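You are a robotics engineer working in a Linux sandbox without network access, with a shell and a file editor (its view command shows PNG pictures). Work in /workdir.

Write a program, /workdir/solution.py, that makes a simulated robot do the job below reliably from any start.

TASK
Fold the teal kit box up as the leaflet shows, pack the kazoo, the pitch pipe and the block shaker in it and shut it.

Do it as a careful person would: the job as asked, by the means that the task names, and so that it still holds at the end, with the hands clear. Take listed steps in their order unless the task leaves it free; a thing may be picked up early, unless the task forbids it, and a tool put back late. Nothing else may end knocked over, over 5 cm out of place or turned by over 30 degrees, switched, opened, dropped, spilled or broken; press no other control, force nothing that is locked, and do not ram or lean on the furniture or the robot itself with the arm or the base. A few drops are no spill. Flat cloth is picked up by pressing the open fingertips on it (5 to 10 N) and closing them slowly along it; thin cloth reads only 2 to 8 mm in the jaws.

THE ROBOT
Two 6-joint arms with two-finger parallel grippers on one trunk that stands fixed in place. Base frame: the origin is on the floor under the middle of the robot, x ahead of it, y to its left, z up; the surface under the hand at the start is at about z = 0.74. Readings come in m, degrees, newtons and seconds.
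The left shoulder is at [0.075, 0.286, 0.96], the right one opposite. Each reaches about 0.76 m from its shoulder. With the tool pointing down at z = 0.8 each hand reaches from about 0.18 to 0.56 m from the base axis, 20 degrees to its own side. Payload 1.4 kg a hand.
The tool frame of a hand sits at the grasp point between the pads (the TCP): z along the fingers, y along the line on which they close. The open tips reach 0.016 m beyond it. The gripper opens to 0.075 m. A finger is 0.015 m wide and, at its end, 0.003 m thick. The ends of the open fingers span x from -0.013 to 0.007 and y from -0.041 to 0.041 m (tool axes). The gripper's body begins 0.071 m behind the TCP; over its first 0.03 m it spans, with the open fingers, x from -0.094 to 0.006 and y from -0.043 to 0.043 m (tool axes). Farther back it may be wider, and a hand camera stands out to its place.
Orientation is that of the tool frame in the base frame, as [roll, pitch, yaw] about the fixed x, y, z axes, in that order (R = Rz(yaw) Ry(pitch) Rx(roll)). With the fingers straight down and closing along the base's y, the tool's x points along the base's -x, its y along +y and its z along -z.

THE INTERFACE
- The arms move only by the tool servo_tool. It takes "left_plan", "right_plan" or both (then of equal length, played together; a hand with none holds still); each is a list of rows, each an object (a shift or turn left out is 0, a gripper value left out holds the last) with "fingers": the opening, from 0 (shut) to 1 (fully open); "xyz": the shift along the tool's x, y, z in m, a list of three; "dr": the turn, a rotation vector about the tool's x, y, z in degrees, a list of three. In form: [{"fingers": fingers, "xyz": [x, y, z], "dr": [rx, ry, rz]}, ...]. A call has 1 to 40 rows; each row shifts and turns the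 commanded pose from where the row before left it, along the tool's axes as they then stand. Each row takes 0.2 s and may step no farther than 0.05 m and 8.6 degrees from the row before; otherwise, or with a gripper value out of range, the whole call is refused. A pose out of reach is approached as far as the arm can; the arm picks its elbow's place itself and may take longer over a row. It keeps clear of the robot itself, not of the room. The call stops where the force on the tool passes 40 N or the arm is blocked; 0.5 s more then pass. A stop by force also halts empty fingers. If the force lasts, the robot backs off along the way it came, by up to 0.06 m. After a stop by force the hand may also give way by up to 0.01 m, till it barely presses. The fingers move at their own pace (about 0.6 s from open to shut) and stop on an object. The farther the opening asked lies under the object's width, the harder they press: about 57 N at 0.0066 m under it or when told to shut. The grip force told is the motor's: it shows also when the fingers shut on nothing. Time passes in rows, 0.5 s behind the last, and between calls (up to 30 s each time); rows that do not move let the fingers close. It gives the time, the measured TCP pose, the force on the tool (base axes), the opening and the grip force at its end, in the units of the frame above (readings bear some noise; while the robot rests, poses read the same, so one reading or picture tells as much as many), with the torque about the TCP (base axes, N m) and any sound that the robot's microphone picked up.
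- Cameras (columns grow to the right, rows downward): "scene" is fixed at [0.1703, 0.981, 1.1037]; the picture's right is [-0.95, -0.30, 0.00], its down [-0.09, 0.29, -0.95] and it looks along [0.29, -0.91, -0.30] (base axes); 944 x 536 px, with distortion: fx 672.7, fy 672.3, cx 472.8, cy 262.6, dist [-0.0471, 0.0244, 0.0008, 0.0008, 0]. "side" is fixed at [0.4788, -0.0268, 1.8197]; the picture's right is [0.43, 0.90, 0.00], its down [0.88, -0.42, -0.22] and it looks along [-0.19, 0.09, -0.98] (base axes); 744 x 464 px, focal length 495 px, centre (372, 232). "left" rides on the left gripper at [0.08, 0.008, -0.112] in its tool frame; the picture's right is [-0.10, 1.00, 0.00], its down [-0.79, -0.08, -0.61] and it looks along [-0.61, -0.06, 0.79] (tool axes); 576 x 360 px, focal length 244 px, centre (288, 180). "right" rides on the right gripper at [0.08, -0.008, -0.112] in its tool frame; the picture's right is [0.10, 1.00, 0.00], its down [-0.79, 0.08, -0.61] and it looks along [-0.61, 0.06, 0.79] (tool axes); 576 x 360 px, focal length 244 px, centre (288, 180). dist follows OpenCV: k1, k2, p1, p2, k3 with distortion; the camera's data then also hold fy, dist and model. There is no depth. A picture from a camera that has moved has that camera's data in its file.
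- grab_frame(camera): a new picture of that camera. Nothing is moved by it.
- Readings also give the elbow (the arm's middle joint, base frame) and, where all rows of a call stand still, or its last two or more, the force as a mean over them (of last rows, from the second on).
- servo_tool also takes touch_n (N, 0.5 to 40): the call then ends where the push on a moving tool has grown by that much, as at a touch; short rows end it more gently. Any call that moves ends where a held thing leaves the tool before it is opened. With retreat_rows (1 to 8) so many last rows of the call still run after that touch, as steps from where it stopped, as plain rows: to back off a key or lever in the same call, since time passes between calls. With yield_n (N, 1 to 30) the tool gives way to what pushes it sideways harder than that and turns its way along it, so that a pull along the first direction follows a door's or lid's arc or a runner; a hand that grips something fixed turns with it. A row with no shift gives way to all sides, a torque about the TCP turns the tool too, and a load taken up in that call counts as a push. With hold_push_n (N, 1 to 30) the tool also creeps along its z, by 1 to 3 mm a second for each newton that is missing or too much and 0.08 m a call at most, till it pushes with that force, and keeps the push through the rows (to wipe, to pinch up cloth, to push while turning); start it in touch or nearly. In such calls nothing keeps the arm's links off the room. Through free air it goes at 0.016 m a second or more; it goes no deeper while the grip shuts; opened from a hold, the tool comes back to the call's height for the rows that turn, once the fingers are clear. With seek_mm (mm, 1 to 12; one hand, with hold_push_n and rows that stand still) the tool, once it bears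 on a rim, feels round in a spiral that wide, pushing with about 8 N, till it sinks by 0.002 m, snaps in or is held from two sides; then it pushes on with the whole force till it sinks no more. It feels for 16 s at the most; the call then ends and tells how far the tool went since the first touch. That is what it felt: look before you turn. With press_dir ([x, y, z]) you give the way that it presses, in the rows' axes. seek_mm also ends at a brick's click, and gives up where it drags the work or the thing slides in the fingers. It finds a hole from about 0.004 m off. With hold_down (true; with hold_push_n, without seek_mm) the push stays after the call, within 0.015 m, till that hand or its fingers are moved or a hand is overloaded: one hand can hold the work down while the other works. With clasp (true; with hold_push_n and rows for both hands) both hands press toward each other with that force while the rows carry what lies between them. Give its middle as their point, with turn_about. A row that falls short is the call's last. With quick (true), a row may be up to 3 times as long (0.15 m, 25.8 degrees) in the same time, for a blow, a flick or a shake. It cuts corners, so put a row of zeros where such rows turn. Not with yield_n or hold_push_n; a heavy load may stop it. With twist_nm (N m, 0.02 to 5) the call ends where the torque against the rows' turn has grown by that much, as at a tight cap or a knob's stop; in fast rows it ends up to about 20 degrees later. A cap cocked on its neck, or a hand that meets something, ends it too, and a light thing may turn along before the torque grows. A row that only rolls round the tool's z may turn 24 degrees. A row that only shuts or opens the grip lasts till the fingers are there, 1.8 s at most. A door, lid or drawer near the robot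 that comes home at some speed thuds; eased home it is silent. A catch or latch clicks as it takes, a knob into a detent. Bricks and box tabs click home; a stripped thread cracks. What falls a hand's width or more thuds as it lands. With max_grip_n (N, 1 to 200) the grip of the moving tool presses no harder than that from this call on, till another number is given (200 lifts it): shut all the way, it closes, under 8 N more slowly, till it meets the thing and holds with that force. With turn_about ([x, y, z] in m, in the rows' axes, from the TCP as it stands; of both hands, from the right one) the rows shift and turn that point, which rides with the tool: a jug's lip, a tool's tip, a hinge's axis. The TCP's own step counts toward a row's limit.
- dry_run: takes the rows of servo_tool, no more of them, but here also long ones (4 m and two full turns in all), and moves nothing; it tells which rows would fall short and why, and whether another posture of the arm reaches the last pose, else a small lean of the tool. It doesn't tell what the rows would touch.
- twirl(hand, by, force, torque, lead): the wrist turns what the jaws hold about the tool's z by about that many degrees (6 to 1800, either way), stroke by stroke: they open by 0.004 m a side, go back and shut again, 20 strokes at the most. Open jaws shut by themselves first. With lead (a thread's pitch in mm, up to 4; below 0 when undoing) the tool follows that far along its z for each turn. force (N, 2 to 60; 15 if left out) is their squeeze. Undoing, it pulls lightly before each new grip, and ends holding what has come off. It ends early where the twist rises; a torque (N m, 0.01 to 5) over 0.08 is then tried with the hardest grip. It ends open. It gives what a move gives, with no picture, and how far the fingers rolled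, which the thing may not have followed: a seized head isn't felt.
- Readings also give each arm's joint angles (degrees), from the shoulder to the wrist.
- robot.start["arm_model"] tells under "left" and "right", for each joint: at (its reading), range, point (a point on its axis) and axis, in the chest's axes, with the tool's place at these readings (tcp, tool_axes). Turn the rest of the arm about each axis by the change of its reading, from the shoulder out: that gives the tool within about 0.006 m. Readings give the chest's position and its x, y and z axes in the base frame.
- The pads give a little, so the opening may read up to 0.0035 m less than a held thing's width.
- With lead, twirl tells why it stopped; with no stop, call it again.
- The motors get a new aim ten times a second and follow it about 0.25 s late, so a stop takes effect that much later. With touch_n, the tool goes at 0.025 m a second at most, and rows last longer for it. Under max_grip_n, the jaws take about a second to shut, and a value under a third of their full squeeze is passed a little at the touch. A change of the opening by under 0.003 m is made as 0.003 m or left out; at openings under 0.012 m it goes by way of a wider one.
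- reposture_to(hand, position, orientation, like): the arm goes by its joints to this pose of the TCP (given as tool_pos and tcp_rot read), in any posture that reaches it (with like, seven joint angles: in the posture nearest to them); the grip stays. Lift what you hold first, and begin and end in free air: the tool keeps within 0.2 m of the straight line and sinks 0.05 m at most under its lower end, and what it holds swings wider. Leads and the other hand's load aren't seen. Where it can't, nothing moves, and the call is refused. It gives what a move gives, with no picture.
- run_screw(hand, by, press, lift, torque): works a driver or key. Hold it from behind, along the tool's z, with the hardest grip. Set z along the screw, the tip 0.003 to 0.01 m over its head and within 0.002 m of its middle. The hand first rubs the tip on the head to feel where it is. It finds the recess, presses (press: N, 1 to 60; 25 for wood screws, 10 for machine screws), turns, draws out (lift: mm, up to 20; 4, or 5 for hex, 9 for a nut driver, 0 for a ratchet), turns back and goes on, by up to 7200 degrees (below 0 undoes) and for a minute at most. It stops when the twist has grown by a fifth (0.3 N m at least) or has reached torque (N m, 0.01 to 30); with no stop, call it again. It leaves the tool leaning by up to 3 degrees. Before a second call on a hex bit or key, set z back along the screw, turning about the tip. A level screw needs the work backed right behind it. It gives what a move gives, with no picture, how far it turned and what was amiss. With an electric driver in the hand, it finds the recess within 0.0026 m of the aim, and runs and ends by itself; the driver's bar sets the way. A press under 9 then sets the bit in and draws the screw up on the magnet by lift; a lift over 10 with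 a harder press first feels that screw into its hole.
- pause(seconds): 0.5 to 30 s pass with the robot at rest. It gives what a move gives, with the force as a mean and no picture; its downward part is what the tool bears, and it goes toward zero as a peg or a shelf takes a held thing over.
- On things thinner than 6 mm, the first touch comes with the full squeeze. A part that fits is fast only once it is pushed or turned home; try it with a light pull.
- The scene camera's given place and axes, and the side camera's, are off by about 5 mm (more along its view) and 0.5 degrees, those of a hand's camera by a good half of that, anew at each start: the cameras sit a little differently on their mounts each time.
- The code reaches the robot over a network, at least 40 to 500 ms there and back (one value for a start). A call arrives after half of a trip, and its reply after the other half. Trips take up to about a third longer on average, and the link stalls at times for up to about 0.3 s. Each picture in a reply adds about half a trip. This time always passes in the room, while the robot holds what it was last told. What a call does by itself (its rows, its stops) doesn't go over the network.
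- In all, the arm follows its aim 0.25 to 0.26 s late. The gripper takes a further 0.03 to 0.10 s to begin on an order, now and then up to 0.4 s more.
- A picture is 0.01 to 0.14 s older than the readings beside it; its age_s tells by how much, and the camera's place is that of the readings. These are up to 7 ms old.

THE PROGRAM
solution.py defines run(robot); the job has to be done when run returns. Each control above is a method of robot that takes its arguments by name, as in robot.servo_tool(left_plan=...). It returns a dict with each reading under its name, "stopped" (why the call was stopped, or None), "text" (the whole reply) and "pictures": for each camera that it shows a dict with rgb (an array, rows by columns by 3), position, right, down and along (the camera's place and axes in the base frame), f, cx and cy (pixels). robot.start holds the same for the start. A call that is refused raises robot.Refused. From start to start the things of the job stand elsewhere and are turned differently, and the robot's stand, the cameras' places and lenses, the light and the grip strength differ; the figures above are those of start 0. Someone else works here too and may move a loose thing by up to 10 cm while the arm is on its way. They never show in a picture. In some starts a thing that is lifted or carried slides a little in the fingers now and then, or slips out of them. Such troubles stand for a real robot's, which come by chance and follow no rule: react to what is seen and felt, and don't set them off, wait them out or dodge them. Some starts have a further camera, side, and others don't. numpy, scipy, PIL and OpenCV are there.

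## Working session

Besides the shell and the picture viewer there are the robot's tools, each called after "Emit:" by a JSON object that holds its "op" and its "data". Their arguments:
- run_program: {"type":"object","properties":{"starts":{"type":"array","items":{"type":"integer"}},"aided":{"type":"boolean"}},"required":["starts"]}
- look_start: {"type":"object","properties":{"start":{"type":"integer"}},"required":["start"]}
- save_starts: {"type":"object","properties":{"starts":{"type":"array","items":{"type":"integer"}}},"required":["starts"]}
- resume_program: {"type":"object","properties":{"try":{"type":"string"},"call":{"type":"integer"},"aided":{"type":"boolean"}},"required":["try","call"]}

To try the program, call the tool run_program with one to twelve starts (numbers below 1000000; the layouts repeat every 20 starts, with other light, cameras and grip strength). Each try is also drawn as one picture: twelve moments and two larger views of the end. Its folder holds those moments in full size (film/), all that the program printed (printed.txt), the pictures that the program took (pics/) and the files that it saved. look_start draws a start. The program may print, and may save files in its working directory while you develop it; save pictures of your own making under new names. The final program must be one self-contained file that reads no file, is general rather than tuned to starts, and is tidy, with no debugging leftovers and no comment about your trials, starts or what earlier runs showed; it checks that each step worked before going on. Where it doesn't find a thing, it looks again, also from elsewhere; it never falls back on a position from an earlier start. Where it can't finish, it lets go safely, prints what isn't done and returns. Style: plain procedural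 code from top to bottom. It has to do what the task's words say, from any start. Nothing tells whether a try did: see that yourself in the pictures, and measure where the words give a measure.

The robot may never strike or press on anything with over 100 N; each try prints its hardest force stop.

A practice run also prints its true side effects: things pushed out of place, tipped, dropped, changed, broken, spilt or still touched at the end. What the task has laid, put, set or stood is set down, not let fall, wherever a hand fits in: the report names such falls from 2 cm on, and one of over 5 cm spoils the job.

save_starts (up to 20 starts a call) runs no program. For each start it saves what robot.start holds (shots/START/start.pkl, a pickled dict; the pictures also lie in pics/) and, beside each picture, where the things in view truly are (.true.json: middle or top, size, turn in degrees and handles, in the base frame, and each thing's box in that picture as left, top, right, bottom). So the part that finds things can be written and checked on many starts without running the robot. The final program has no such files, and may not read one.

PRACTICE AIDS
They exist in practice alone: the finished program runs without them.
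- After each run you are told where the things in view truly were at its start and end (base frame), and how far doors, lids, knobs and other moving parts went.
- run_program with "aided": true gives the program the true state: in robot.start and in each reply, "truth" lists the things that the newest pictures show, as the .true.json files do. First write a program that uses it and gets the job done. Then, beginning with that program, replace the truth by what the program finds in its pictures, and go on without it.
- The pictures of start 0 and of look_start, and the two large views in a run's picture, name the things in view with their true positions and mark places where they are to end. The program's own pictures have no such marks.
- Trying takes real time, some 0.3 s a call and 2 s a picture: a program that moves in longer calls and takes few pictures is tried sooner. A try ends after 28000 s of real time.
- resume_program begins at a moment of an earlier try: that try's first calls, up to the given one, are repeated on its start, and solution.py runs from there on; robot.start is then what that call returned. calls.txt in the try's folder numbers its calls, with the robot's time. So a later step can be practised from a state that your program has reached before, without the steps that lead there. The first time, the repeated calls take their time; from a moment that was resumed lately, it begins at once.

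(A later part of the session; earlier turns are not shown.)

```bash
cd /workdir; ls; wc -l src/*; cat src/a_core.py
```

```text
build.sh
cal1.py
cal2.py
dev0.py
exp.py
exp043.py
exp046.py
exp051.py
exp052.py
hand1.py
kin0.py
lag.py
last.sh
lay.py
ll.sh
mont.py
my
off.py
pics
reach.py
rect.py
rmap.py
runs
shots
solution.py
src
start0
tab.py
tab2.py
tab3.py
tips.py
top.py
vis0.py
  330 src/a_core.py
  330 src/b_vis.py
  123 src/c_find.py
  220 src/d_fold.py
   93 src/z_dev.py
 1096 total
import numpy as np
import cv2
from scipy.ndimage import map_coordinates
from scipy.spatial.transform import Rotation

HANDS = ('left', 'right')
MM = 0.001
TABLE_Z = 0.74
JOINTS = [0, 1, 3, 4, 5, 6]                               # the six real joints among the seven readings
FRICTION_LAG = np.array([0.28, 0.7, 0.55, 0.3, 0.4, 0.5])  # degrees by which a moving joint trails its aim
STIFFNESS = np.array([70, 68, 70, 16, 10, 10.0])          # N m per radian by which a joint is held off its aim
SAG = np.array([0, 0.05, 0.1, 0.25, 0.03, 0])             # degrees of unread give per N m of weight
TIP = np.array([0, 0, 0.018])                             # fingertip in the tool frame
UP = np.array([0, 0, 1.0])
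NO_PUSH = np.zeros(3)

# What the program knows. est holds, per hand, six joint offsets (degrees) and the camera's
# shift (mm) and turn (degrees) on its mount, and then the box's x, y (mm) and yaw (degrees).
S = {}
CAL = {'left': slice(0, 12), 'right': slice(12, 24)}
BOX = slice(24, 27)


class Failed(Exception):
    """A step could not be done."""


# ---------------------------------------------------------------- geometry

def turn(v):
    """Rotation matrix of a rotation vector given in degrees."""
    return cv2.Rodrigues(np.radians(np.asarray(v, float)))[0]


def turn_of(R):
    """Rotation vector, in degrees, of a rotation matrix."""
    return Rotation.from_matrix(R).as_rotvec(degrees=True)


def unit(v):
    v = np.asarray(v, float)
    return v / np.linalg.norm(v)


def aim(yaw, lean=(0, 0)):
    """Tool orientation: fingers down, camera looking towards yaw, then turned about x and y by lean."""
    return turn([lean[0], lean[1], 0]) @ turn([0, 0, yaw]) @ np.diag([-1.0, 1, -1])


def box_frame(est=None):
    """Origin (middle of the box's floor, on the table) and axes of the box; its +y points to the lid."""
    x, y, yaw = (S['est'] if est is None else est)[BOX]
    return np.array([x * MM, y * MM, TABLE_Z]), turn([0, 0, yaw])


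def at(xyz, R, fingers=None, push=(0, 0, 0)):
    """A waypoint from the fingertips' place (mm), orientation, opening (mm) and push (N) in the box's frame."""
    origin, axes = box_frame()
    return origin + axes @ np.asarray(xyz, float) * MM, axes @ R, fingers, axes @ push


# ---------------------------------------------------------------- arms

def load_arm(start, hand):
    model = start['arm_model'][hand]
    chest, axes = np.array(start['chest position']), np.array(start['chest axes']).T
    return {'at': np.array(model['at'])[JOINTS], 'range': np.array(model['range'])[JOINTS],
            'point': np.array(model['point'])[JOINTS] @ axes.T + chest,
            'axis': np.array([axes @ unit(model['axis'][j]) for j in JOINTS]),
            'tcp': axes @ model['tcp'] + chest,
            'R': Rotation.from_matrix(axes @ np.array(model['tool_axes']).T).as_matrix()}


def forward(hand, q):
    """TCP position and orientation, and the joints' points and axes, at the joint angles q."""
    arm = S['arm'][hand]
    R, t, points, axes = np.eye(3), np.zeros(3), [], []
    for point, axis, angle in zip(arm['point'], arm['axis'], q - arm['at']):
        points.append(R @ point + t)
        axes.append(R @ axis)
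        Q = turn(axis * angle)
        t, R = R @ (point - Q @ point) + t, R @ Q
    return R @ arm['tcp'] + t, R @ arm['R'], np.array(points), np.array(axes)


def inverse(hand, p, R, q, limits=None):
    """Joint angles near q for a TCP pose, and by how much (m) they miss it."""
    limits = S['arm'][hand]['range'] + [-2, 2] if limits is None else limits
    q = np.array(q, float)
    for _ in range(40):
        here, axes_here, points, axes = forward(hand, q)
        miss = np.r_[p - here, 0.1 * np.radians(turn_of(R @ axes_here.T))]
        if np.linalg.norm(miss) < 2e-5:
            break
        J = np.r_[np.cross(axes, here - points).T, 0.1 * axes.T]
        step = np.degrees(np.linalg.solve(J.T @ J + 1e-5 * np.eye(6), J.T @ miss))
        q = np.clip(q + step * min(1, 15 / (abs(step).max() + 1e-9)), limits[:, 0], limits[:, 1])
    return q, np.linalg.norm(miss)


def offsets(hand, q, est=None):
    """True joint angles less the read ones: a fixed part and the give under the arm's weight."""
    p, R, points, axes = forward(hand, q)
    weights = [((points[1] + points[2]) / 2, 13, 2), ((points[2] + points[3]) / 2, 10, 3),
               (points[4], 5, 4), (p + R @ [-0.044, 0, -0.12], 10, 6)]
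    torque = np.zeros(6)
    for where, newtons, joints in weights:
        arms = where - points[:joints]
        torque[:joints] += newtons * (arms[:, 0] * axes[:joints, 1] - arms[:, 1] * axes[:joints, 0])
    return (S['est'] if est is None else est)[CAL[hand]][:6] + SAG * torque


def read_pose(hand):
    reply = S['reply']
    return (np.array(reply[hand + '_tool_pos']),
            Rotation.from_euler('xyz', reply[hand + '_tcp_rot'], degrees=True).as_matrix())


def read_joints(hand):
    return inverse(hand, *read_pose(hand), np.array(S['reply'][hand + '_joint angles'])[JOINTS])[0]


def tip_pose(hand):
    """Where the fingertips truly are, in the base frame."""
    q = read_joints(hand)
    p, R = forward(hand, q + offsets(hand, q))[:2]
    return p + R @ TIP, R


def tip_in_box(hand):
    origin, axes = box_frame()
    return (tip_pose(hand)[0] - origin) @ axes / MM


def gap_of(hand):
    return S['reply'][hand + '_finger_gap'] / MM


def joints_for(hand, p, R, q):
    """The joint readings at which the fingertips truly have this pose."""
    shift = offsets(hand, q)
    true, miss = inverse(hand, p - R @ TIP, R, q + shift, S['arm'][hand]['range'] + shift[:, None] + [1.5, -1.5])
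    return true - offsets(hand, true), miss


def take_up(hand):
    """Start counting the hand's commands from where it stands."""
    q = read_joints(hand)
    S['hand'][hand] = {'command': read_pose(hand), 'goal': tip_pose(hand), 'push': NO_PUSH, 'q': q,
                       'lead': np.zeros(6), 'doubt': 2}


def resync(hand):
    """In free air, after a start or a stop, tell from the readings where the hand's command really lies."""
    state = S['hand'][hand]
    if state['doubt']:
        state['doubt'] -= 1
        state['command'] = forward(hand, read_joints(hand) + FRICTION_LAG * state['lead'])[:2]


def begin(robot):
    S.update(robot=robot, reply=robot.start, hand={}, est=np.zeros(27), angles={}, landing={}, clicks=0,
             arm={hand: load_arm(robot.start, hand) for hand in HANDS})
    spread = [1.0, 1.5, 1.8, 2.2, 2.2, 3.5, 3, 3, 3, 0.3, 0.3, 0.3]
    S['cov'] = np.diag(np.square(spread + spread + [30, 30, 8.0]))
    for hand in HANDS:
        take_up(hand)


def row_to(hand, q, fingers):
    """The row that takes the hand's command to the joint angles q."""
    state = S['hand'][hand]
    p0, R0 = state['command']
    p, R = forward(hand, q)[:2]
    row = {'xyz': (R0.T @ (p - p0)).tolist(), 'dr': turn_of(R0.T @ R).tolist()}
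    if fingers is not None:
        row['fingers'] = float(np.clip(fingers / 75, 0, 1))
    state['command'] = p, R
    return row


def step_to(hand, q, fingers, push):
    """The row to the joint angles q, with each joint aimed ahead by what friction and the push hold it back."""
    state = S['hand'][hand]
    p, R, points, axes = forward(hand, q + offsets(hand, q))
    give = np.degrees(np.cross(axes, p + R @ TIP - points) @ push / STIFFNESS)
    state['lead'] = np.clip(state['lead'] + (q - state['q']) / 0.2, -1, 1)
    state.update(q=q, goal=(p + R @ TIP, R), push=push)
    return row_to(hand, q + FRICTION_LAG * state['lead'] + give, fingers)


def solve(hand, poses):
    """Joint angles and openings along these fingertip poses."""
    q, path = S['hand'][hand]['q'], []
    for p, R, fingers, push in poses:
        q, miss = joints_for(hand, p, R, q)
        if miss > 0.004:
            raise Failed(f'the {hand} hand cannot reach {p.round(3).tolist()}')
        path.append((q, fingers, push))
    return path


def play(paths, grip=None):
    """Send joint paths of equal length, 40 rows to a call."""
    for first in range(0, len(next(iter(paths.values()))), 40):
        send({hand: [step_to(hand, *row) for row in path[first:first + 40]] for hand, path in paths.items()}, grip)


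def travel(hand, *waypoints):
    """Go through free air by the joints."""
    q0, path = S['hand'][hand]['q'], []
    for q, fingers, push in solve(hand, waypoints):
        n = int(np.ceil(max(np.linalg.norm((q - q0) * [1.2, 1.2, 1, 0, 0, 0]) / 3.5, abs(q - q0).sum() / 8, abs(q - q0).max() / 5.5, 0.1)))
        path += [(q0 + (q - q0) * i / n, fingers, push) for i in range(1, n + 1)]
        q0 = q
    play({hand: path})
    resync(hand)


def move(step=30, angle=6, rest=0, grip=None, **paths):
    """Move one hand or both together through waypoints (position, orientation, opening in mm or None)."""
    legs = max(len(path) for path in paths.values())
    last = {hand: (*S['hand'][hand]['goal'], S['hand'][hand]['push']) for hand in paths}
    poses = {hand: [] for hand in paths}
    for k in range(legs):
        ends = {hand: path[min(k, len(path) - 1)] for hand, path in paths.items()}
        turns = {hand: turn_of(last[hand][1].T @ ends[hand][1]) for hand in paths}
        n = int(np.ceil(max(max(np.linalg.norm(ends[hand][0] - last[hand][0]) / MM / step,
                                np.linalg.norm(turns[hand]) / angle,
                                np.linalg.norm(ends[hand][3] - last[hand][2]) / 5, 0.1) for hand in paths)))
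        for hand, (p, R, fingers, push) in ends.items():
            p0, R0, push0 = last[hand]
            poses[hand] += [(p0 + (p - p0) * s, R0 @ turn(turns[hand] * s), fingers, push0 + (push - push0) * s)
                            for s in np.arange(1, n + 1) / n]
            last[hand] = p, R, push
    play({hand: solve(hand, poses[hand] + poses[hand][-1:] * rest) for hand in paths}, grip)


def send(rows, grip=None):
    limit = {} if grip is None else {'max_grip_n': grip}
    S['reply'] = reply = S['robot'].servo_tool(**{hand + '_plan': plan for hand, plan in rows.items()}, **limit)
    S['clicks'] += sum(line.count('click') for line in reply['text'].splitlines() if 'heard' in line)
    if reply['stopped'] or 'out of reach' in reply['text']:
        for hand in rows:
            take_up(hand)
        raise Failed(f"a move was cut short: {reply['stopped'] or 'out of reach'}")


def wait(seconds):
    S['reply'] = S['robot'].pause(seconds=seconds)


def settle(hand, within=0.8, tries=3):
    """In free air, trim the command till the fingertips stand at their goal."""
    state = S['hand'][hand]
    extra = np.zeros(6)
    for _ in range(tries):
        if np.linalg.norm(tip_pose(hand)[0] - state['goal'][0]) < within * MM:
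            break
        error = state['q'] - read_joints(hand)
        off = abs(error) > 0.06
        back = off & (state['lead'] * error < 0.5 * abs(error))
        extra = np.where(back, 0, extra + np.where(off, error, 0))
        state['lead'] = np.where(off, np.sign(error), state['lead'])
        send({hand: [row_to(hand, state['q'] + FRICTION_LAG * state['lead'] + extra, None)]})


def close_on(hand, newtons):
    """Shut the fingers with this force, and tell the opening (mm) at which they stop."""
    for _ in range(3):
        before = gap_of(hand)
        send({hand: [{'fingers': 0}]}, newtons)
        if abs(gap_of(hand) - before) < 0.5:
            break
    return gap_of(hand)


def outward(hand, p):
    """The level direction from the arm's base to a place."""
    return unit([*(p - S['arm'][hand]['point'][0])[:2], 0])


def reaches(hand, p, R):
    """Whether the arm takes this pose with room to spare, neither stretched nor cramped."""
    wrist = p - 0.2 * R[:, 2] - S['arm'][hand]['point'][0]
    return (np.linalg.norm(wrist[:2]) > 0.22
            and joints_for(hand, p + 0.012 * outward(hand, p), R, S['hand'][hand]['q'])[1] < 0.0005)


def leant(hand, places, R):
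    """The orientation R, leant to or from the arm's base as little as lets it reach all these places."""
    across = np.cross(outward(hand, np.mean(places, 0)), UP)
    for lean in sorted(range(-28, 70, 4), key=abs):
        if all(reaches(hand, p, turn(across * lean) @ R) for p in places):
            return turn(across * lean) @ R
    raise Failed(f'the {hand} hand cannot reach {places[0].round(3).tolist()}')


def tipped(hand, waypoints):
    """The least turn, about the line on which the fingers close, that brings these waypoints within reach."""
    for degrees in (0, -5, 5, -10, 10, -15, 15, -20, 20, -25, -30):
        if all(reaches(hand, p, R @ turn([0, degrees, 0])) for p, R, *_ in waypoints):
            return turn([0, degrees, 0])
    raise Failed(f'the {hand} hand cannot reach {waypoints[0][0].round(3).tolist()}')


def lift(hand, height=75, fingers=None):
    """Take the push off and go straight up till the fingertips are at least this high."""
    p, R = S['hand'][hand]['goal']
    above = np.r_[p[:2], max(p[2], TABLE_Z + height * MM)]
    move(step=15, grip=200, **{hand: [(p, R, fingers, NO_PUSH), (above, leant(hand, [above], R), fingers, NO_PUSH)]})


def park(hand):
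    """Take a hand up and out to its own side."""
    side = 1 if hand == 'left' else -1
    p = S['hand'][hand]['goal'][0]
    if p[2] < TABLE_Z + 0.07:
        lift(hand, 90)
    travel(hand, (np.array([0.3, side * 0.42, 0.99]), aim(side * 15), 0, NO_PUSH))


def hold_down(hand, xyz, R, newtons=13):
    """Press the shut fingertips on a spot of the box, and leave them there."""
    places = [at(np.add(xyz, (0, 0, z)), R)[0] for z in (75, 10, 0)]
    R = leant(hand, places, at(xyz, R)[1])
    travel(hand, (places[0], R, 0, NO_PUSH))
    move(step=15, **{hand: [(places[1], R, 0, NO_PUSH)]})
    settle(hand, within=1.5)
    move(step=3, **{hand: [(places[2], R, 0, NO_PUSH), (places[2], R, 0, -newtons * UP)]})
```

```bash
cd /workdir; cat src/b_vis.py; cat src/c_find.py
```

```text
# ---------------------------------------------------------------- the box's shape

def both_halves(half):
    return half + [(-x, y) for x, y in half[::-1]]


def mirrored(outline):
    return [(-x, y) for x, y in outline[::-1]]


CARD = 3.0
SIDE = [(81.5, -83.2), (126.6, -83.2), (126.6, 83.2), (81.5, 83.2)]
FRONT_EAR = [(84.5, -83.2), (84.5, -140.8), (114.5, -140.8), (125.6, -121), (125.6, -83.2)]
BACK_EAR = [(84.5, 83.2), (125.6, 83.2), (125.6, 114), (114.5, 134), (84.5, 134)]
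WING = [(77, 136.5), (86, 139.5), (96, 147.5), (105, 160), (113.5, 178), (113.5, 274), (77, 288)]
# Each panel of the flat blank, in mm: the panel that it hangs on, a point and the axis of its crease, its outline.
PANELS = {
    'floor': (None, (0, 0), (0, 0), both_halves([(81.5, -86.5), (81.5, 86.5)])),
    'near side': ('floor', (-81.5, 0), (0, 1), mirrored(SIDE)),
    'far side': ('floor', (81.5, 0), (0, -1), SIDE),
    'near front ear': ('near side', (0, -83.2), (-1, 0), mirrored(FRONT_EAR)),
    'far front ear': ('far side', (0, -83.2), (-1, 0), FRONT_EAR),
    'near back ear': ('near side', (0, 83.2), (1, 0), mirrored(BACK_EAR)),
    'far back ear': ('far side', (0, 83.2), (1, 0), BACK_EAR),
    'front wall': ('floor', (0, -86.5), (-1, 0), both_halves([(83, -131.7), (83, -86.5)])),
    'wall top': ('front wall', (0, -131.7), (-1, 0), both_halves([(79, -138.4), (79, -131.7)])),
    'inner wall': ('wall top', (0, -138.4), (-1, 0), both_halves(
        [(27.5, -180.8), (29.5, -183.4), (60.5, -183.4), (62.5, -180.8), (76.5, -180.8), (79, -138.4)])),
    'back wall': ('floor', (0, 86.5), (1, 0), both_halves([(81.5, 86.5), (81.5, 131.6)])),
    'lid': ('back wall', (0, 131.6), (1, 0), both_halves([(77, 131.6), (77, 295.2)])),
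    'near wing': ('lid', (-77, 0), (0, 1), mirrored(WING)),
    'far wing': ('lid', (77, 0), (0, -1), WING),
    'lid flap': ('lid', (0, 295.2), (1, 0), both_halves([(72.5, 295.2), (60, 331.2)])),
}


def panel_frames(angles):
    """For each panel the rotation and shift that take it from the flat blank to its folded place."""
    frames = {}
    for name, (parent, point, axis, _) in PANELS.items():
        R0, t0 = frames.get(parent, (np.eye(3), np.array([0, 0, CARD / 2])))
        R, p = turn(np.array([*axis, 0]) * angles.get(name, 0)), np.array([*point, 0])
        frames[name] = R0 @ R, R0 @ (p - R @ p) + t0
    return frames


def on_panel(name, xyz, angles=None):
    """Where a point of the flat blank (z from the card's middle) stands in the box's frame."""
    R, t = panel_frames(S['angles'] if angles is None else angles)[name]
    return np.asarray(xyz, float) @ R.T + t


def angle(*names):
    return sum(S['angles'].get(name, 0) for name in names)


def hangs_on(panel, crease):
    return panel is not None and (panel == crease or hangs_on(PANELS[panel][0], crease))


def rim_samples(spacing=4.0):
    """Points along every panel's outline, with the outline's direction and the panel's number."""
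    points, ways, owners = [], [], []
    for number, panel in enumerate(PANELS.values()):
        outline = np.array(panel[3], float)
        for a, b in zip(outline, np.roll(outline, -1, 0)):
            n = int(np.linalg.norm(b - a) / spacing)
            for i in range(n):
                points.append([*(a + (b - a) * (i + 0.5) / n), 0])
                ways.append([*unit(b - a), 0])
                owners.append(number)
    return np.array(points), np.array(ways), np.array(owners)


def blank_raster():
    """The number of the panel at each quarter millimetre of the flat blank, and -1 beside it."""
    raster = np.full((2200, 1120), -1, np.int8)
    for number, panel in enumerate(PANELS.values()):
        cv2.fillPoly(raster, [np.round((panel[3] - RASTER_CORNER) * 64 - 8).astype(np.int32)], number, shift=4)
    return raster


RASTER_CORNER = np.array([-140, -200])
RASTER = blank_raster()
RIM, RIM_WAY, RIM_OWNER = rim_samples()


def cast(p, rays, frames, names=PANELS, behind=None):
    """How far rays from p go till they meet these panels, and whether they meet a teal face or a cut edge."""
    def panel_at(xy):
        column, row = np.clip((xy - RASTER_CORNER) * 4, 0, np.array(RASTER.shape[::-1]) - 1).astype(int).T
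        return RASTER[row, column]

    depth, teal = behind or (np.full(len(rays), 1e6), np.zeros(len(rays), bool))
    for number, name in enumerate(PANELS):
        if name in names:
            A, t = frames[name]
            start, ways = (p - t) @ A, rays @ A
            near, far = [(np.sign(start[2]) * face * CARD / 2 - start[2]) / (ways[:, 2] + 1e-12) for face in (1, -1)]
            first, last = [panel_at(start[:2] + s[:, None] * ways[:, :2]) for s in (near, far)]
            distance = np.where(first == number, near, far)
            hit = ((first == number) | (last == number)) & (distance > 0) & (distance < depth)
            depth, teal = np.where(hit, distance, depth), np.where(hit, first >= 0, teal)
    return depth, teal


# ---------------------------------------------------------------- pictures

def camera_axes(picture):
    return Rotation.from_matrix(np.array([picture['right'], picture['down'], picture['along']]).T).as_matrix()


def project(picture, p, R, points):
    """Pixels of points for a camera at p with the axes R."""
    q = (points - p) @ R
    xy = q[..., :2] / np.maximum(q[..., 2:], 1e-6)
    if 'dist' in picture:
        k1, k2 = picture['dist'][:2]
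        r2 = np.minimum((xy ** 2).sum(-1, keepdims=True), 1.5)
        xy = xy * (1 + k1 * r2 + k2 * r2 ** 2)
    return xy * [picture['f'], picture.get('fy', picture['f'])] + [picture['cx'] - 0.5, picture['cy'] - 0.5]


def sample(image, pixels):
    return map_coordinates(image, [pixels[..., 1], pixels[..., 0]], order=1, mode='nearest')


def rays_through(picture, R, pixels):
    """Directions, of depth 1, through pixels of a hand's camera."""
    xy = (pixels - [picture['cx'] - 0.5, picture['cy'] - 0.5]) / picture['f']
    return np.c_[xy, np.ones(len(xy))] @ R.T


def beside_gripper(picture, gap):
    """1 for the pixels of a hand's camera that its own gripper does not cover."""
    half = gap / 2
    finger = np.array([(7, half, 16), (7, half + 3, 16), (-13, half, 16), (7, half + 23, -47),
                       (7, half + 25, -70), (-60, half, -60)])
    body = np.array([(x, y, z) for x in (-60, 7) for y in (-46, 46) for z in (-64, -90)])
    covered = np.zeros(picture['rgb'].shape[:2], np.uint8)
    for part in (finger, finger * [1, -1, 1], body):
        corners = project(picture, *camera_on_hand(picture, S['est']), part * MM)
        cv2.fillConvexPoly(covered, cv2.convexHull(corners.astype(np.int32)), 1)
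    return 1 - cv2.dilate(covered, np.ones((13, 13), np.uint8)).astype(np.float32)


def prepared(picture, hand=None):
    """A picture with its colour layers; a hand's also with the joint readings and the camera's nominal mount."""
    picture = dict(picture, hand=hand, usable=np.ones(picture['rgb'].shape[:2], np.float32))
    if hand:
        p, R = read_pose(hand)
        picture.update(q=read_joints(hand), gap=gap_of(hand),
                       mount=(R.T @ (picture['position'] - p), R.T @ camera_axes(picture)))
        picture['usable'] = beside_gripper(picture, picture['gap'])
    r, g, b = cv2.GaussianBlur(picture['rgb'].astype(np.float32), (0, 0), 0.7).transpose(2, 0, 1)
    share = 2 * (np.minimum(g, b) - r) / (g + b + 30)
    picture.update(level=(g + b) / 2 - r, share=share, green=g,
                   teal=np.clip((share - 0.17) / 0.12, -1, 1) * np.clip(np.maximum(r, g) / 20, 0, 1) * picture['usable'])
    return picture


def grab(hand):
    return prepared(S['robot'].grab_frame(camera=hand)['pictures'][hand], hand)


def camera_on_hand(picture, est):
    cal = est[CAL[picture['hand']]]
    return picture['mount'][0] + cal[6:9] * MM, turn(cal[9:12]) @ picture['mount'][1]


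def camera_pose(picture, est=None):
    """True place (m) and axes of a camera in the base frame."""
    if not picture['hand']:
        return np.array(picture['position']), camera_axes(picture)
    est = S['est'] if est is None else est
    hand, q = picture['hand'], picture['q']
    p, R = forward(hand, q + offsets(hand, q, est))[:2]
    shift, axes = camera_on_hand(picture, est)
    return p + R @ shift, R @ axes


def camera_in_box(picture, est=None):
    p, R = camera_pose(picture, est)
    origin, axes = box_frame(est)
    return (p - origin) @ axes / MM, axes.T @ R


def slopes(function):
    """Jacobian of a function of the estimate."""
    value = function(S['est'])
    return np.array([(function(S['est'] + 0.01 * e) - value) / 0.01 for e in np.eye(len(S['est']))]).T


def find_tip(rgb, near, half=20, zoom=4):
    """Pixel of a fingertip's apex: the top of the grey finger against the coloured card."""
    u, v = np.round(near).astype(int) - half
    patch = cv2.resize(rgb[v:v + 2 * half, u:u + 2 * half].astype(np.float32), None, fx=zoom, fy=zoom,
                       interpolation=cv2.INTER_CUBIC)
    colour = patch[..., 1:].mean(2) - patch[..., 0]
    card = np.median(colour[:6 * zoom])
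    count, labels, stats, _ = cv2.connectedComponentsWithStats((colour < card / 2).astype(np.uint8))
    if card < 25 or count < 2:
        return None
    finger = 1 + np.argmax(stats[1:, 4] * (stats[1:, 1] + stats[1:, 3] == len(patch)))
    top = stats[finger, 1]
    columns = np.nonzero(labels[top:top + 2 * zoom] == finger)[1]
    if top < 3 or np.ptp(columns) > 8 * zoom:
        return None
    return np.array([u + (columns.mean() + 0.5) / zoom, v + top / zoom]) - 0.5


def learn_mount(picture):
    """Correct the camera's place on the hand by where the open fingertips show."""
    half = (picture['gap'] / 2 + 1.5) * MM
    apexes = np.array([[0.0065, -half, 0.015], [0.0065, half, 0.015]])

    def expected(est):
        return project(picture, *camera_on_hand(picture, est), apexes).ravel()

    seen = [find_tip(picture['rgb'], pixel) for pixel in expected(S['est']).reshape(2, 2)]
    if any(pixel is None for pixel in seen):
        return False
    J, surprise = slopes(expected), np.ravel(seen) - expected(S['est'])
    spread = J @ S['cov'] @ J.T + 0.4 ** 2 * np.eye(4)
    if surprise @ np.linalg.solve(spread, surprise) > 25:
        return False
    gain = S['cov'] @ J.T @ np.linalg.inv(spread)
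    S['est'] = S['est'] + gain @ surprise
    S['cov'] = S['cov'] - gain @ J @ S['cov']
    return True


def edge_matches(picture, p, R, angles, reach, ignore):
    """Points where the model's teal ends, their normals in the picture, and how far along these it truly ends.

    Also tells the points' panels, and how many points were looked for.
    """
    frames = panel_frames(angles)
    A, t = (np.array(part)[RIM_OWNER] for part in zip(*frames.values()))
    facing = np.sign(((p - t) * A[:, :, 2]).sum(1, keepdims=True))
    middle, way = np.einsum('nij,nj->ni', A, RIM) + t, np.einsum('nij,nj->ni', A, RIM_WAY) * facing
    points = np.r_[middle + facing * A[:, :, 2] * CARD / 2, middle - facing * A[:, :, 2] * CARD / 2]
    owners, pixels = np.tile(RIM_OWNER, 2), project(picture, p, R, points)
    along = project(picture, p, R, points + 0.1 * np.r_[way, -way]) - pixels
    normals = np.c_[-along[:, 1], along[:, 0]] / (np.linalg.norm(along, axis=1, keepdims=True) + 1e-12)
    distance = (points - p) @ R[:, 2]
    keep = (pixels > 3).all(1) & (pixels < np.array(picture['teal'].shape[::-1]) - 4).all(1) & (distance > 20)
    keep &= (sample(picture['usable'], pixels) > 0.9) & ~ignore[owners]
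    points, owners, pixels, normals, distance = (part[keep] for part in (points, owners, pixels, normals, distance))
    (depth_in, teal_in), (depth_out, teal_out), (_, teal_far) = (
        cast(p, rays_through(picture, R, pixels + k * normals), frames) for k in (-1.2, 1.2, 7 if reach > 8 else 1.8))
    keep = teal_in & ~teal_out & ~teal_far & (np.minimum(abs(depth_in - distance), abs(depth_out - distance)) < 8)
    points, owners, pixels, normals = (part[keep] for part in (points, owners, pixels, normals))

    steps = np.arange(-reach - 3, reach + 3.01, 0.5)
    lines = pixels[:, None] + steps[None, :, None] * normals[:, None]
    level, share, green, usable = (sample(picture[layer], lines) for layer in ('level', 'share', 'green', 'usable'))
    drop = level[:, 4:-8] - level[:, 8:-4]
    beyond = share[:, 12:] if reach > 8 else np.minimum(share[:, 9:-3], share[:, 12:])
    score = drop / (green[:, :-12] + 40) * ((share[:, :-12] > 0.25) & (beyond < 0.17) & (usable[:, 12:] > 0.5))
    score *= np.exp(-0.5 * (steps[6:-6] / reach) ** 2)
    rows, best = np.arange(len(score)), np.clip(score.argmax(1), 1, score.shape[1] - 2)
    a, b, c = drop[rows, best - 1], drop[rows, best], drop[rows, best + 1]
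    shifts = steps[6:-6][best] + 0.5 * np.clip(0.5 * (a - c) / np.minimum(a - 2 * b + c, -1e-3), -1, 1)
    found = score[rows, best] > 0.08
    return points[found], normals[found], shifts[found], owners[found], len(points)


def best_angle(picture, p, R, angles, crease):
    """The angle of a crease at which the model's teal covers the picture's best."""
    rows, columns = 2 * np.array(np.nonzero(picture['teal'][::2, ::2]))
    rays, evidence = rays_through(picture, R, np.c_[columns, rows]), picture['teal'][rows, columns]
    moving = [name for name in PANELS if hangs_on(name, crease)]
    fixed = cast(p, rays, panel_frames(angles), set(PANELS) - set(moving))
    return max(range(0, 115, 3), key=lambda a: evidence @ cast(p, rays, panel_frames({**angles, crease: a}), moving, fixed)[1])


def fit_box(picture, creases=()):
    """Fit the box's edges in a hand's picture; correct the estimate and these creases' angles, and tell if it fits."""
    p0, R0 = camera_in_box(picture)

    def view(est):
        p, R = camera_in_box(picture, est)
        return np.r_[p, turn_of(R @ R0.T)]

    H = slopes(view)
    view_cov = H @ S['cov'] @ H.T + np.diag(np.square([1.2, 1.2, 0.8, 0.2, 0.2, 0.2]))
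    prior = np.eye(6 + len(creases)) / 6.0 ** 2
    prior[:6, :6] = np.linalg.inv(view_cov)
    moved_by = np.array([[hangs_on(name, crease) for name in PANELS] for crease in creases], bool).reshape(-1, len(PANELS))
    x, start, unknown = np.zeros(len(prior)), dict(S['angles']), moved_by.any(0)
    for reach in (40, 30, 20, 12, 8, 5, 6, 4, 3, 3):
        p, R = p0 + x[:3], turn(x[3:6]) @ R0
        if reach == 6:
            for crease in creases:
                start[crease] = best_angle(picture, p, R, start, crease)
            unknown[:] = False
        angles = {**start, **{crease: start.get(crease, 0) + d for crease, d in zip(creases, x[6:])}}
        points, normals, shifts, owners, sought = edge_matches(picture, p, R, angles, reach, unknown)
        if len(points) < 12:
            return False
        motions = [-np.tile(e, (len(points), 1)) for e in np.eye(3)]
        motions += [-np.radians(np.cross(e, points - p)) for e in np.eye(3)]
        for crease, moves in zip(creases, moved_by):
            A, t = panel_frames(angles)[crease]
            hinge, axis = (A[:, :2] @ part for part in PANELS[crease][1:3])
            motions.append(np.radians(np.cross(axis, points - hinge - t)) * moves[owners, None])
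        pixels = project(picture, p, R, points)
        J = np.array([((project(picture, p, R, points + 0.01 * m) - pixels) * normals).sum(1) / 0.01 for m in motions]).T
        scale, change = max(0.7, reach / 4), np.zeros(len(x))
        for k in range(5):
            weights = (1 / (1 + ((shifts - J @ change) / scale) ** 2) ** 2 if k else np.full(len(J), 0.25)) / (2 * scale) ** 2
            information = J.T @ (J * weights[:, None]) + prior
            change = np.linalg.solve(information, J.T @ (weights * shifts) - prior @ x)
        x += change
    good = abs(shifts - J @ change) < 1.3
    S['fit'] = (p0 + x[:3], turn(x[3:6]) @ R0, {**start, **{crease: start[crease] + d for crease, d in zip(creases, x[6:])}}, good.sum(), len(J), sought, x, [int((good & moves[owners]).sum()) for moves in moved_by])  # DEV
    if good.sum() < max(40, 0.4 * sought) or any((good & moves[owners]).sum() < 5 for moves in moved_by):
        return False
    gain = S['cov'] @ H.T @ prior[:6, :6]
    S['est'] = S['est'] + gain @ x[:6]
    S['cov'] = S['cov'] - gain @ (view_cov - np.linalg.inv(information)[:6, :6]) @ gain.T
    S['angles'].update({crease: start[crease] + d for crease, d in zip(creases, x[6:])})
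    return True


def box_may_have_moved(mm, degrees):
    S['cov'][BOX, BOX] += np.diag(np.square([mm, mm, degrees]))


# ---------------------------------------------------------------- finding things

# Length and width of each instrument, and the height at which its colour shows, in mm.
ITEMS = {'pitch pipe': (52, 52, 17), 'kazoo': (108, 22, 9), 'block shaker': (70, 34, 15)}


def from_above(picture, layer, centre, half, step, height):
    """A picture's layer redrawn on a level plane (mm), rows along x and columns along y; 0 where it isn't seen."""
    ticks = np.arange(-half, half + 1, step)
    x, y = np.meshgrid(centre[0] + ticks, centre[1] + ticks, indexing='ij')
    points = np.stack([x, y, np.full(x.shape, height)], -1) * MM + TABLE_Z * UP
    p, R = camera_pose(picture)
    pixels = project(picture, p, R, points).astype(np.float32)
    return cv2.remap(layer * picture['usable'], pixels, None, cv2.INTER_LINEAR) * ((points - p) @ R[:, 2] > 0.03)


def match_shape(pictures, layers, outlines, yaws, centre, half, step, height):
    """Score (1 at best), x, y and yaw at which a flat shape covers the layers' evidence and its surroundings don't."""
    total = sum(from_above(picture, layer, centre, half, step, height) for picture, layer in zip(pictures, layers))
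    seen = sum(from_above(picture, 1, centre, half, step, height) for picture in pictures)
    evidence = (total / np.maximum(seen, 1)).astype(np.float32)
    size = max(np.linalg.norm(outline, axis=1).max() for outline in outlines)
    band = int(np.ceil((8 + size / 20) / step))
    radius = int(size / step) + band + 2
    best = (-1, 0, 0, 0)
    for yaw in yaws:
        shape = np.zeros((2 * radius + 1, 2 * radius + 1), np.float32)
        for outline in outlines:
            corners = (outline @ turn([0, 0, yaw])[:2, :2].T)[:, ::-1] / step + radius
            cv2.fillPoly(shape, [np.round(corners * 16).astype(np.int32)], 1, shift=4)
        ring = cv2.dilate(shape, cv2.getStructuringElement(cv2.MORPH_ELLIPSE, (2 * band + 1, 2 * band + 1))) - shape
        scores = cv2.filter2D(evidence, -1, (shape / shape.sum() - ring / ring.sum()) / 2, borderType=cv2.BORDER_CONSTANT)
        row, column = np.unravel_index(scores.argmax(), scores.shape)
        best = max(best, (scores.max(), centre[0] - half + row * step, centre[1] - half + column * step, yaw))
    return best


def find_box(pictures):
    """Search the whole table for the box's outline; put the estimate there, and tell if it was found."""
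    outlines = [on_panel(name, np.c_[panel[3], np.zeros(len(panel[3]))])[:, :2] for name, panel in PANELS.items()]
    score, *place = match_shape(pictures, [picture['teal'] for picture in pictures], outlines,
                                range(-60, 61, 3), (400, 100), 600, 5, CARD)
    if score > 0.3:
        S['est'][BOX] = place
        box_may_have_moved(15, 4)
    return score > 0.3


def look(hand, waypoint, *creases):
    """Look at the box from a waypoint, or failing that from higher up; measure its place and these creases."""
    for shift in ((0, 0, 0), (-10, 25, 50), (-20, -25, 100)):
        p = waypoint[0] + np.array(shift) * MM
        travel(hand, (p, leant(hand, [p], waypoint[1]), 75, NO_PUSH))
        picture = grab(hand)
        box_may_have_moved(3, 1)
        known = S['est'].copy(), S['cov'].copy()
        if fit_box(picture, creases) or (find_box([picture]) and fit_box(picture, creases)):
            return picture
        S['est'], S['cov'] = known
    raise Failed('the box does not look as it should')


def hues(picture):
    """Logarithms of red over green and of green over blue, and the latter's value for the table's wood."""
    logs = np.log(cv2.GaussianBlur(picture['rgb'].astype(np.float32), (0, 0), 0.8) + 8)
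    red, yellow = logs[..., 0] - logs[..., 1], logs[..., 1] - logs[..., 2]
    wood = (red > 0.03) & (red < 0.45) & (yellow > 0.18) & (yellow < 0.7)
    return red, yellow, np.median(yellow[wood]) if wood.any() else 0.35


def item_evidence(picture, name):
    """From -1 to 1, how far each pixel has the colour of this instrument."""
    red, yellow, wood = hues(picture)
    margins = {'kazoo': np.minimum((yellow - 0.9) / 0.2, np.minimum(0.6 - red, red + 0.2) / 0.1),
               'block shaker': np.minimum((red - 0.5) / 0.1, (1.25 - red) / 0.1),
               'pitch pipe': np.minimum((0.6 * wood - yellow) / 0.06, (0.25 - abs(red)) / 0.08)}
    return np.clip(margins[name], -1, 1)


def spot_item(name, pictures, centre, half, step):
    """x, y (mm) and yaw of an instrument within half of centre, or None."""
    length, width, height = ITEMS[name]
    if name == 'pitch pipe':
        yaws, outline = [0], [(np.cos(a), np.sin(a)) for a in np.linspace(0, 2 * np.pi, 24)]
    else:
        yaws, outline = np.arange(0, 180, 3 * step), [(1, 1), (-1, 1), (-1, -1), (1, -1)]
    score, *place = match_shape(pictures, [item_evidence(picture, name) for picture in pictures],
                                [np.array(outline) * [length / 2, width / 2]], yaws, centre, half, step, height)
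    return np.array(place, float) if score > 0.5 else None


def look_down_on(hand, xy, yaw, height):
    """A picture that has a place of the table (mm) in the clear, above the fingers."""
    p = np.array([*xy, height]) * MM + TABLE_Z * UP
    p[0] = np.clip(p[0], 0.27, 0.5)
    travel(hand, (p, leant(hand, [p], aim(yaw)), 75, NO_PUSH))
    return grab(hand)


def survey(names, around):
    """Look over the table round a place (mm) from one side after another, till these instruments are found."""
    pictures, found = [], {}
    for shift, yaw in (((-60, 0), 0), ((0, -30), 75), ((70, 0), 10), ((0, 40), -55), ((-70, 130), 45), ((-70, -130), -20)):
        pictures.append(look_down_on('right', np.add(around, shift), yaw, 200))
        if len(pictures) > 1:
            found = {name: spot_item(name, pictures, (450, -100), 450, 3) for name in names}
            if all(place is not None for place in found.values()):
                break
    return {name: place for name, place in found.items() if place is not None}


def free_table_beyond(pictures):
    """How far from the robot (x, mm) the table is bare behind the blank, where the leaflet stands."""
    origin, axes = box_frame()
    blank = (origin / MM + RIM @ axes.T)[:, 0].max()
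    centre, bare = (blank, origin[1] / MM), 0
    for picture in pictures:
        red, yellow, wood = hues(picture)
        bare = np.maximum(bare, from_above(picture, ((yellow > 0.6 * wood) & (red > 0)).astype(np.float32), centre, 120, 2, 0))
    free = bare[65:].mean(1) > 0.7
    return blank + 10 + 2 * np.argmin(np.r_[free, False])
```

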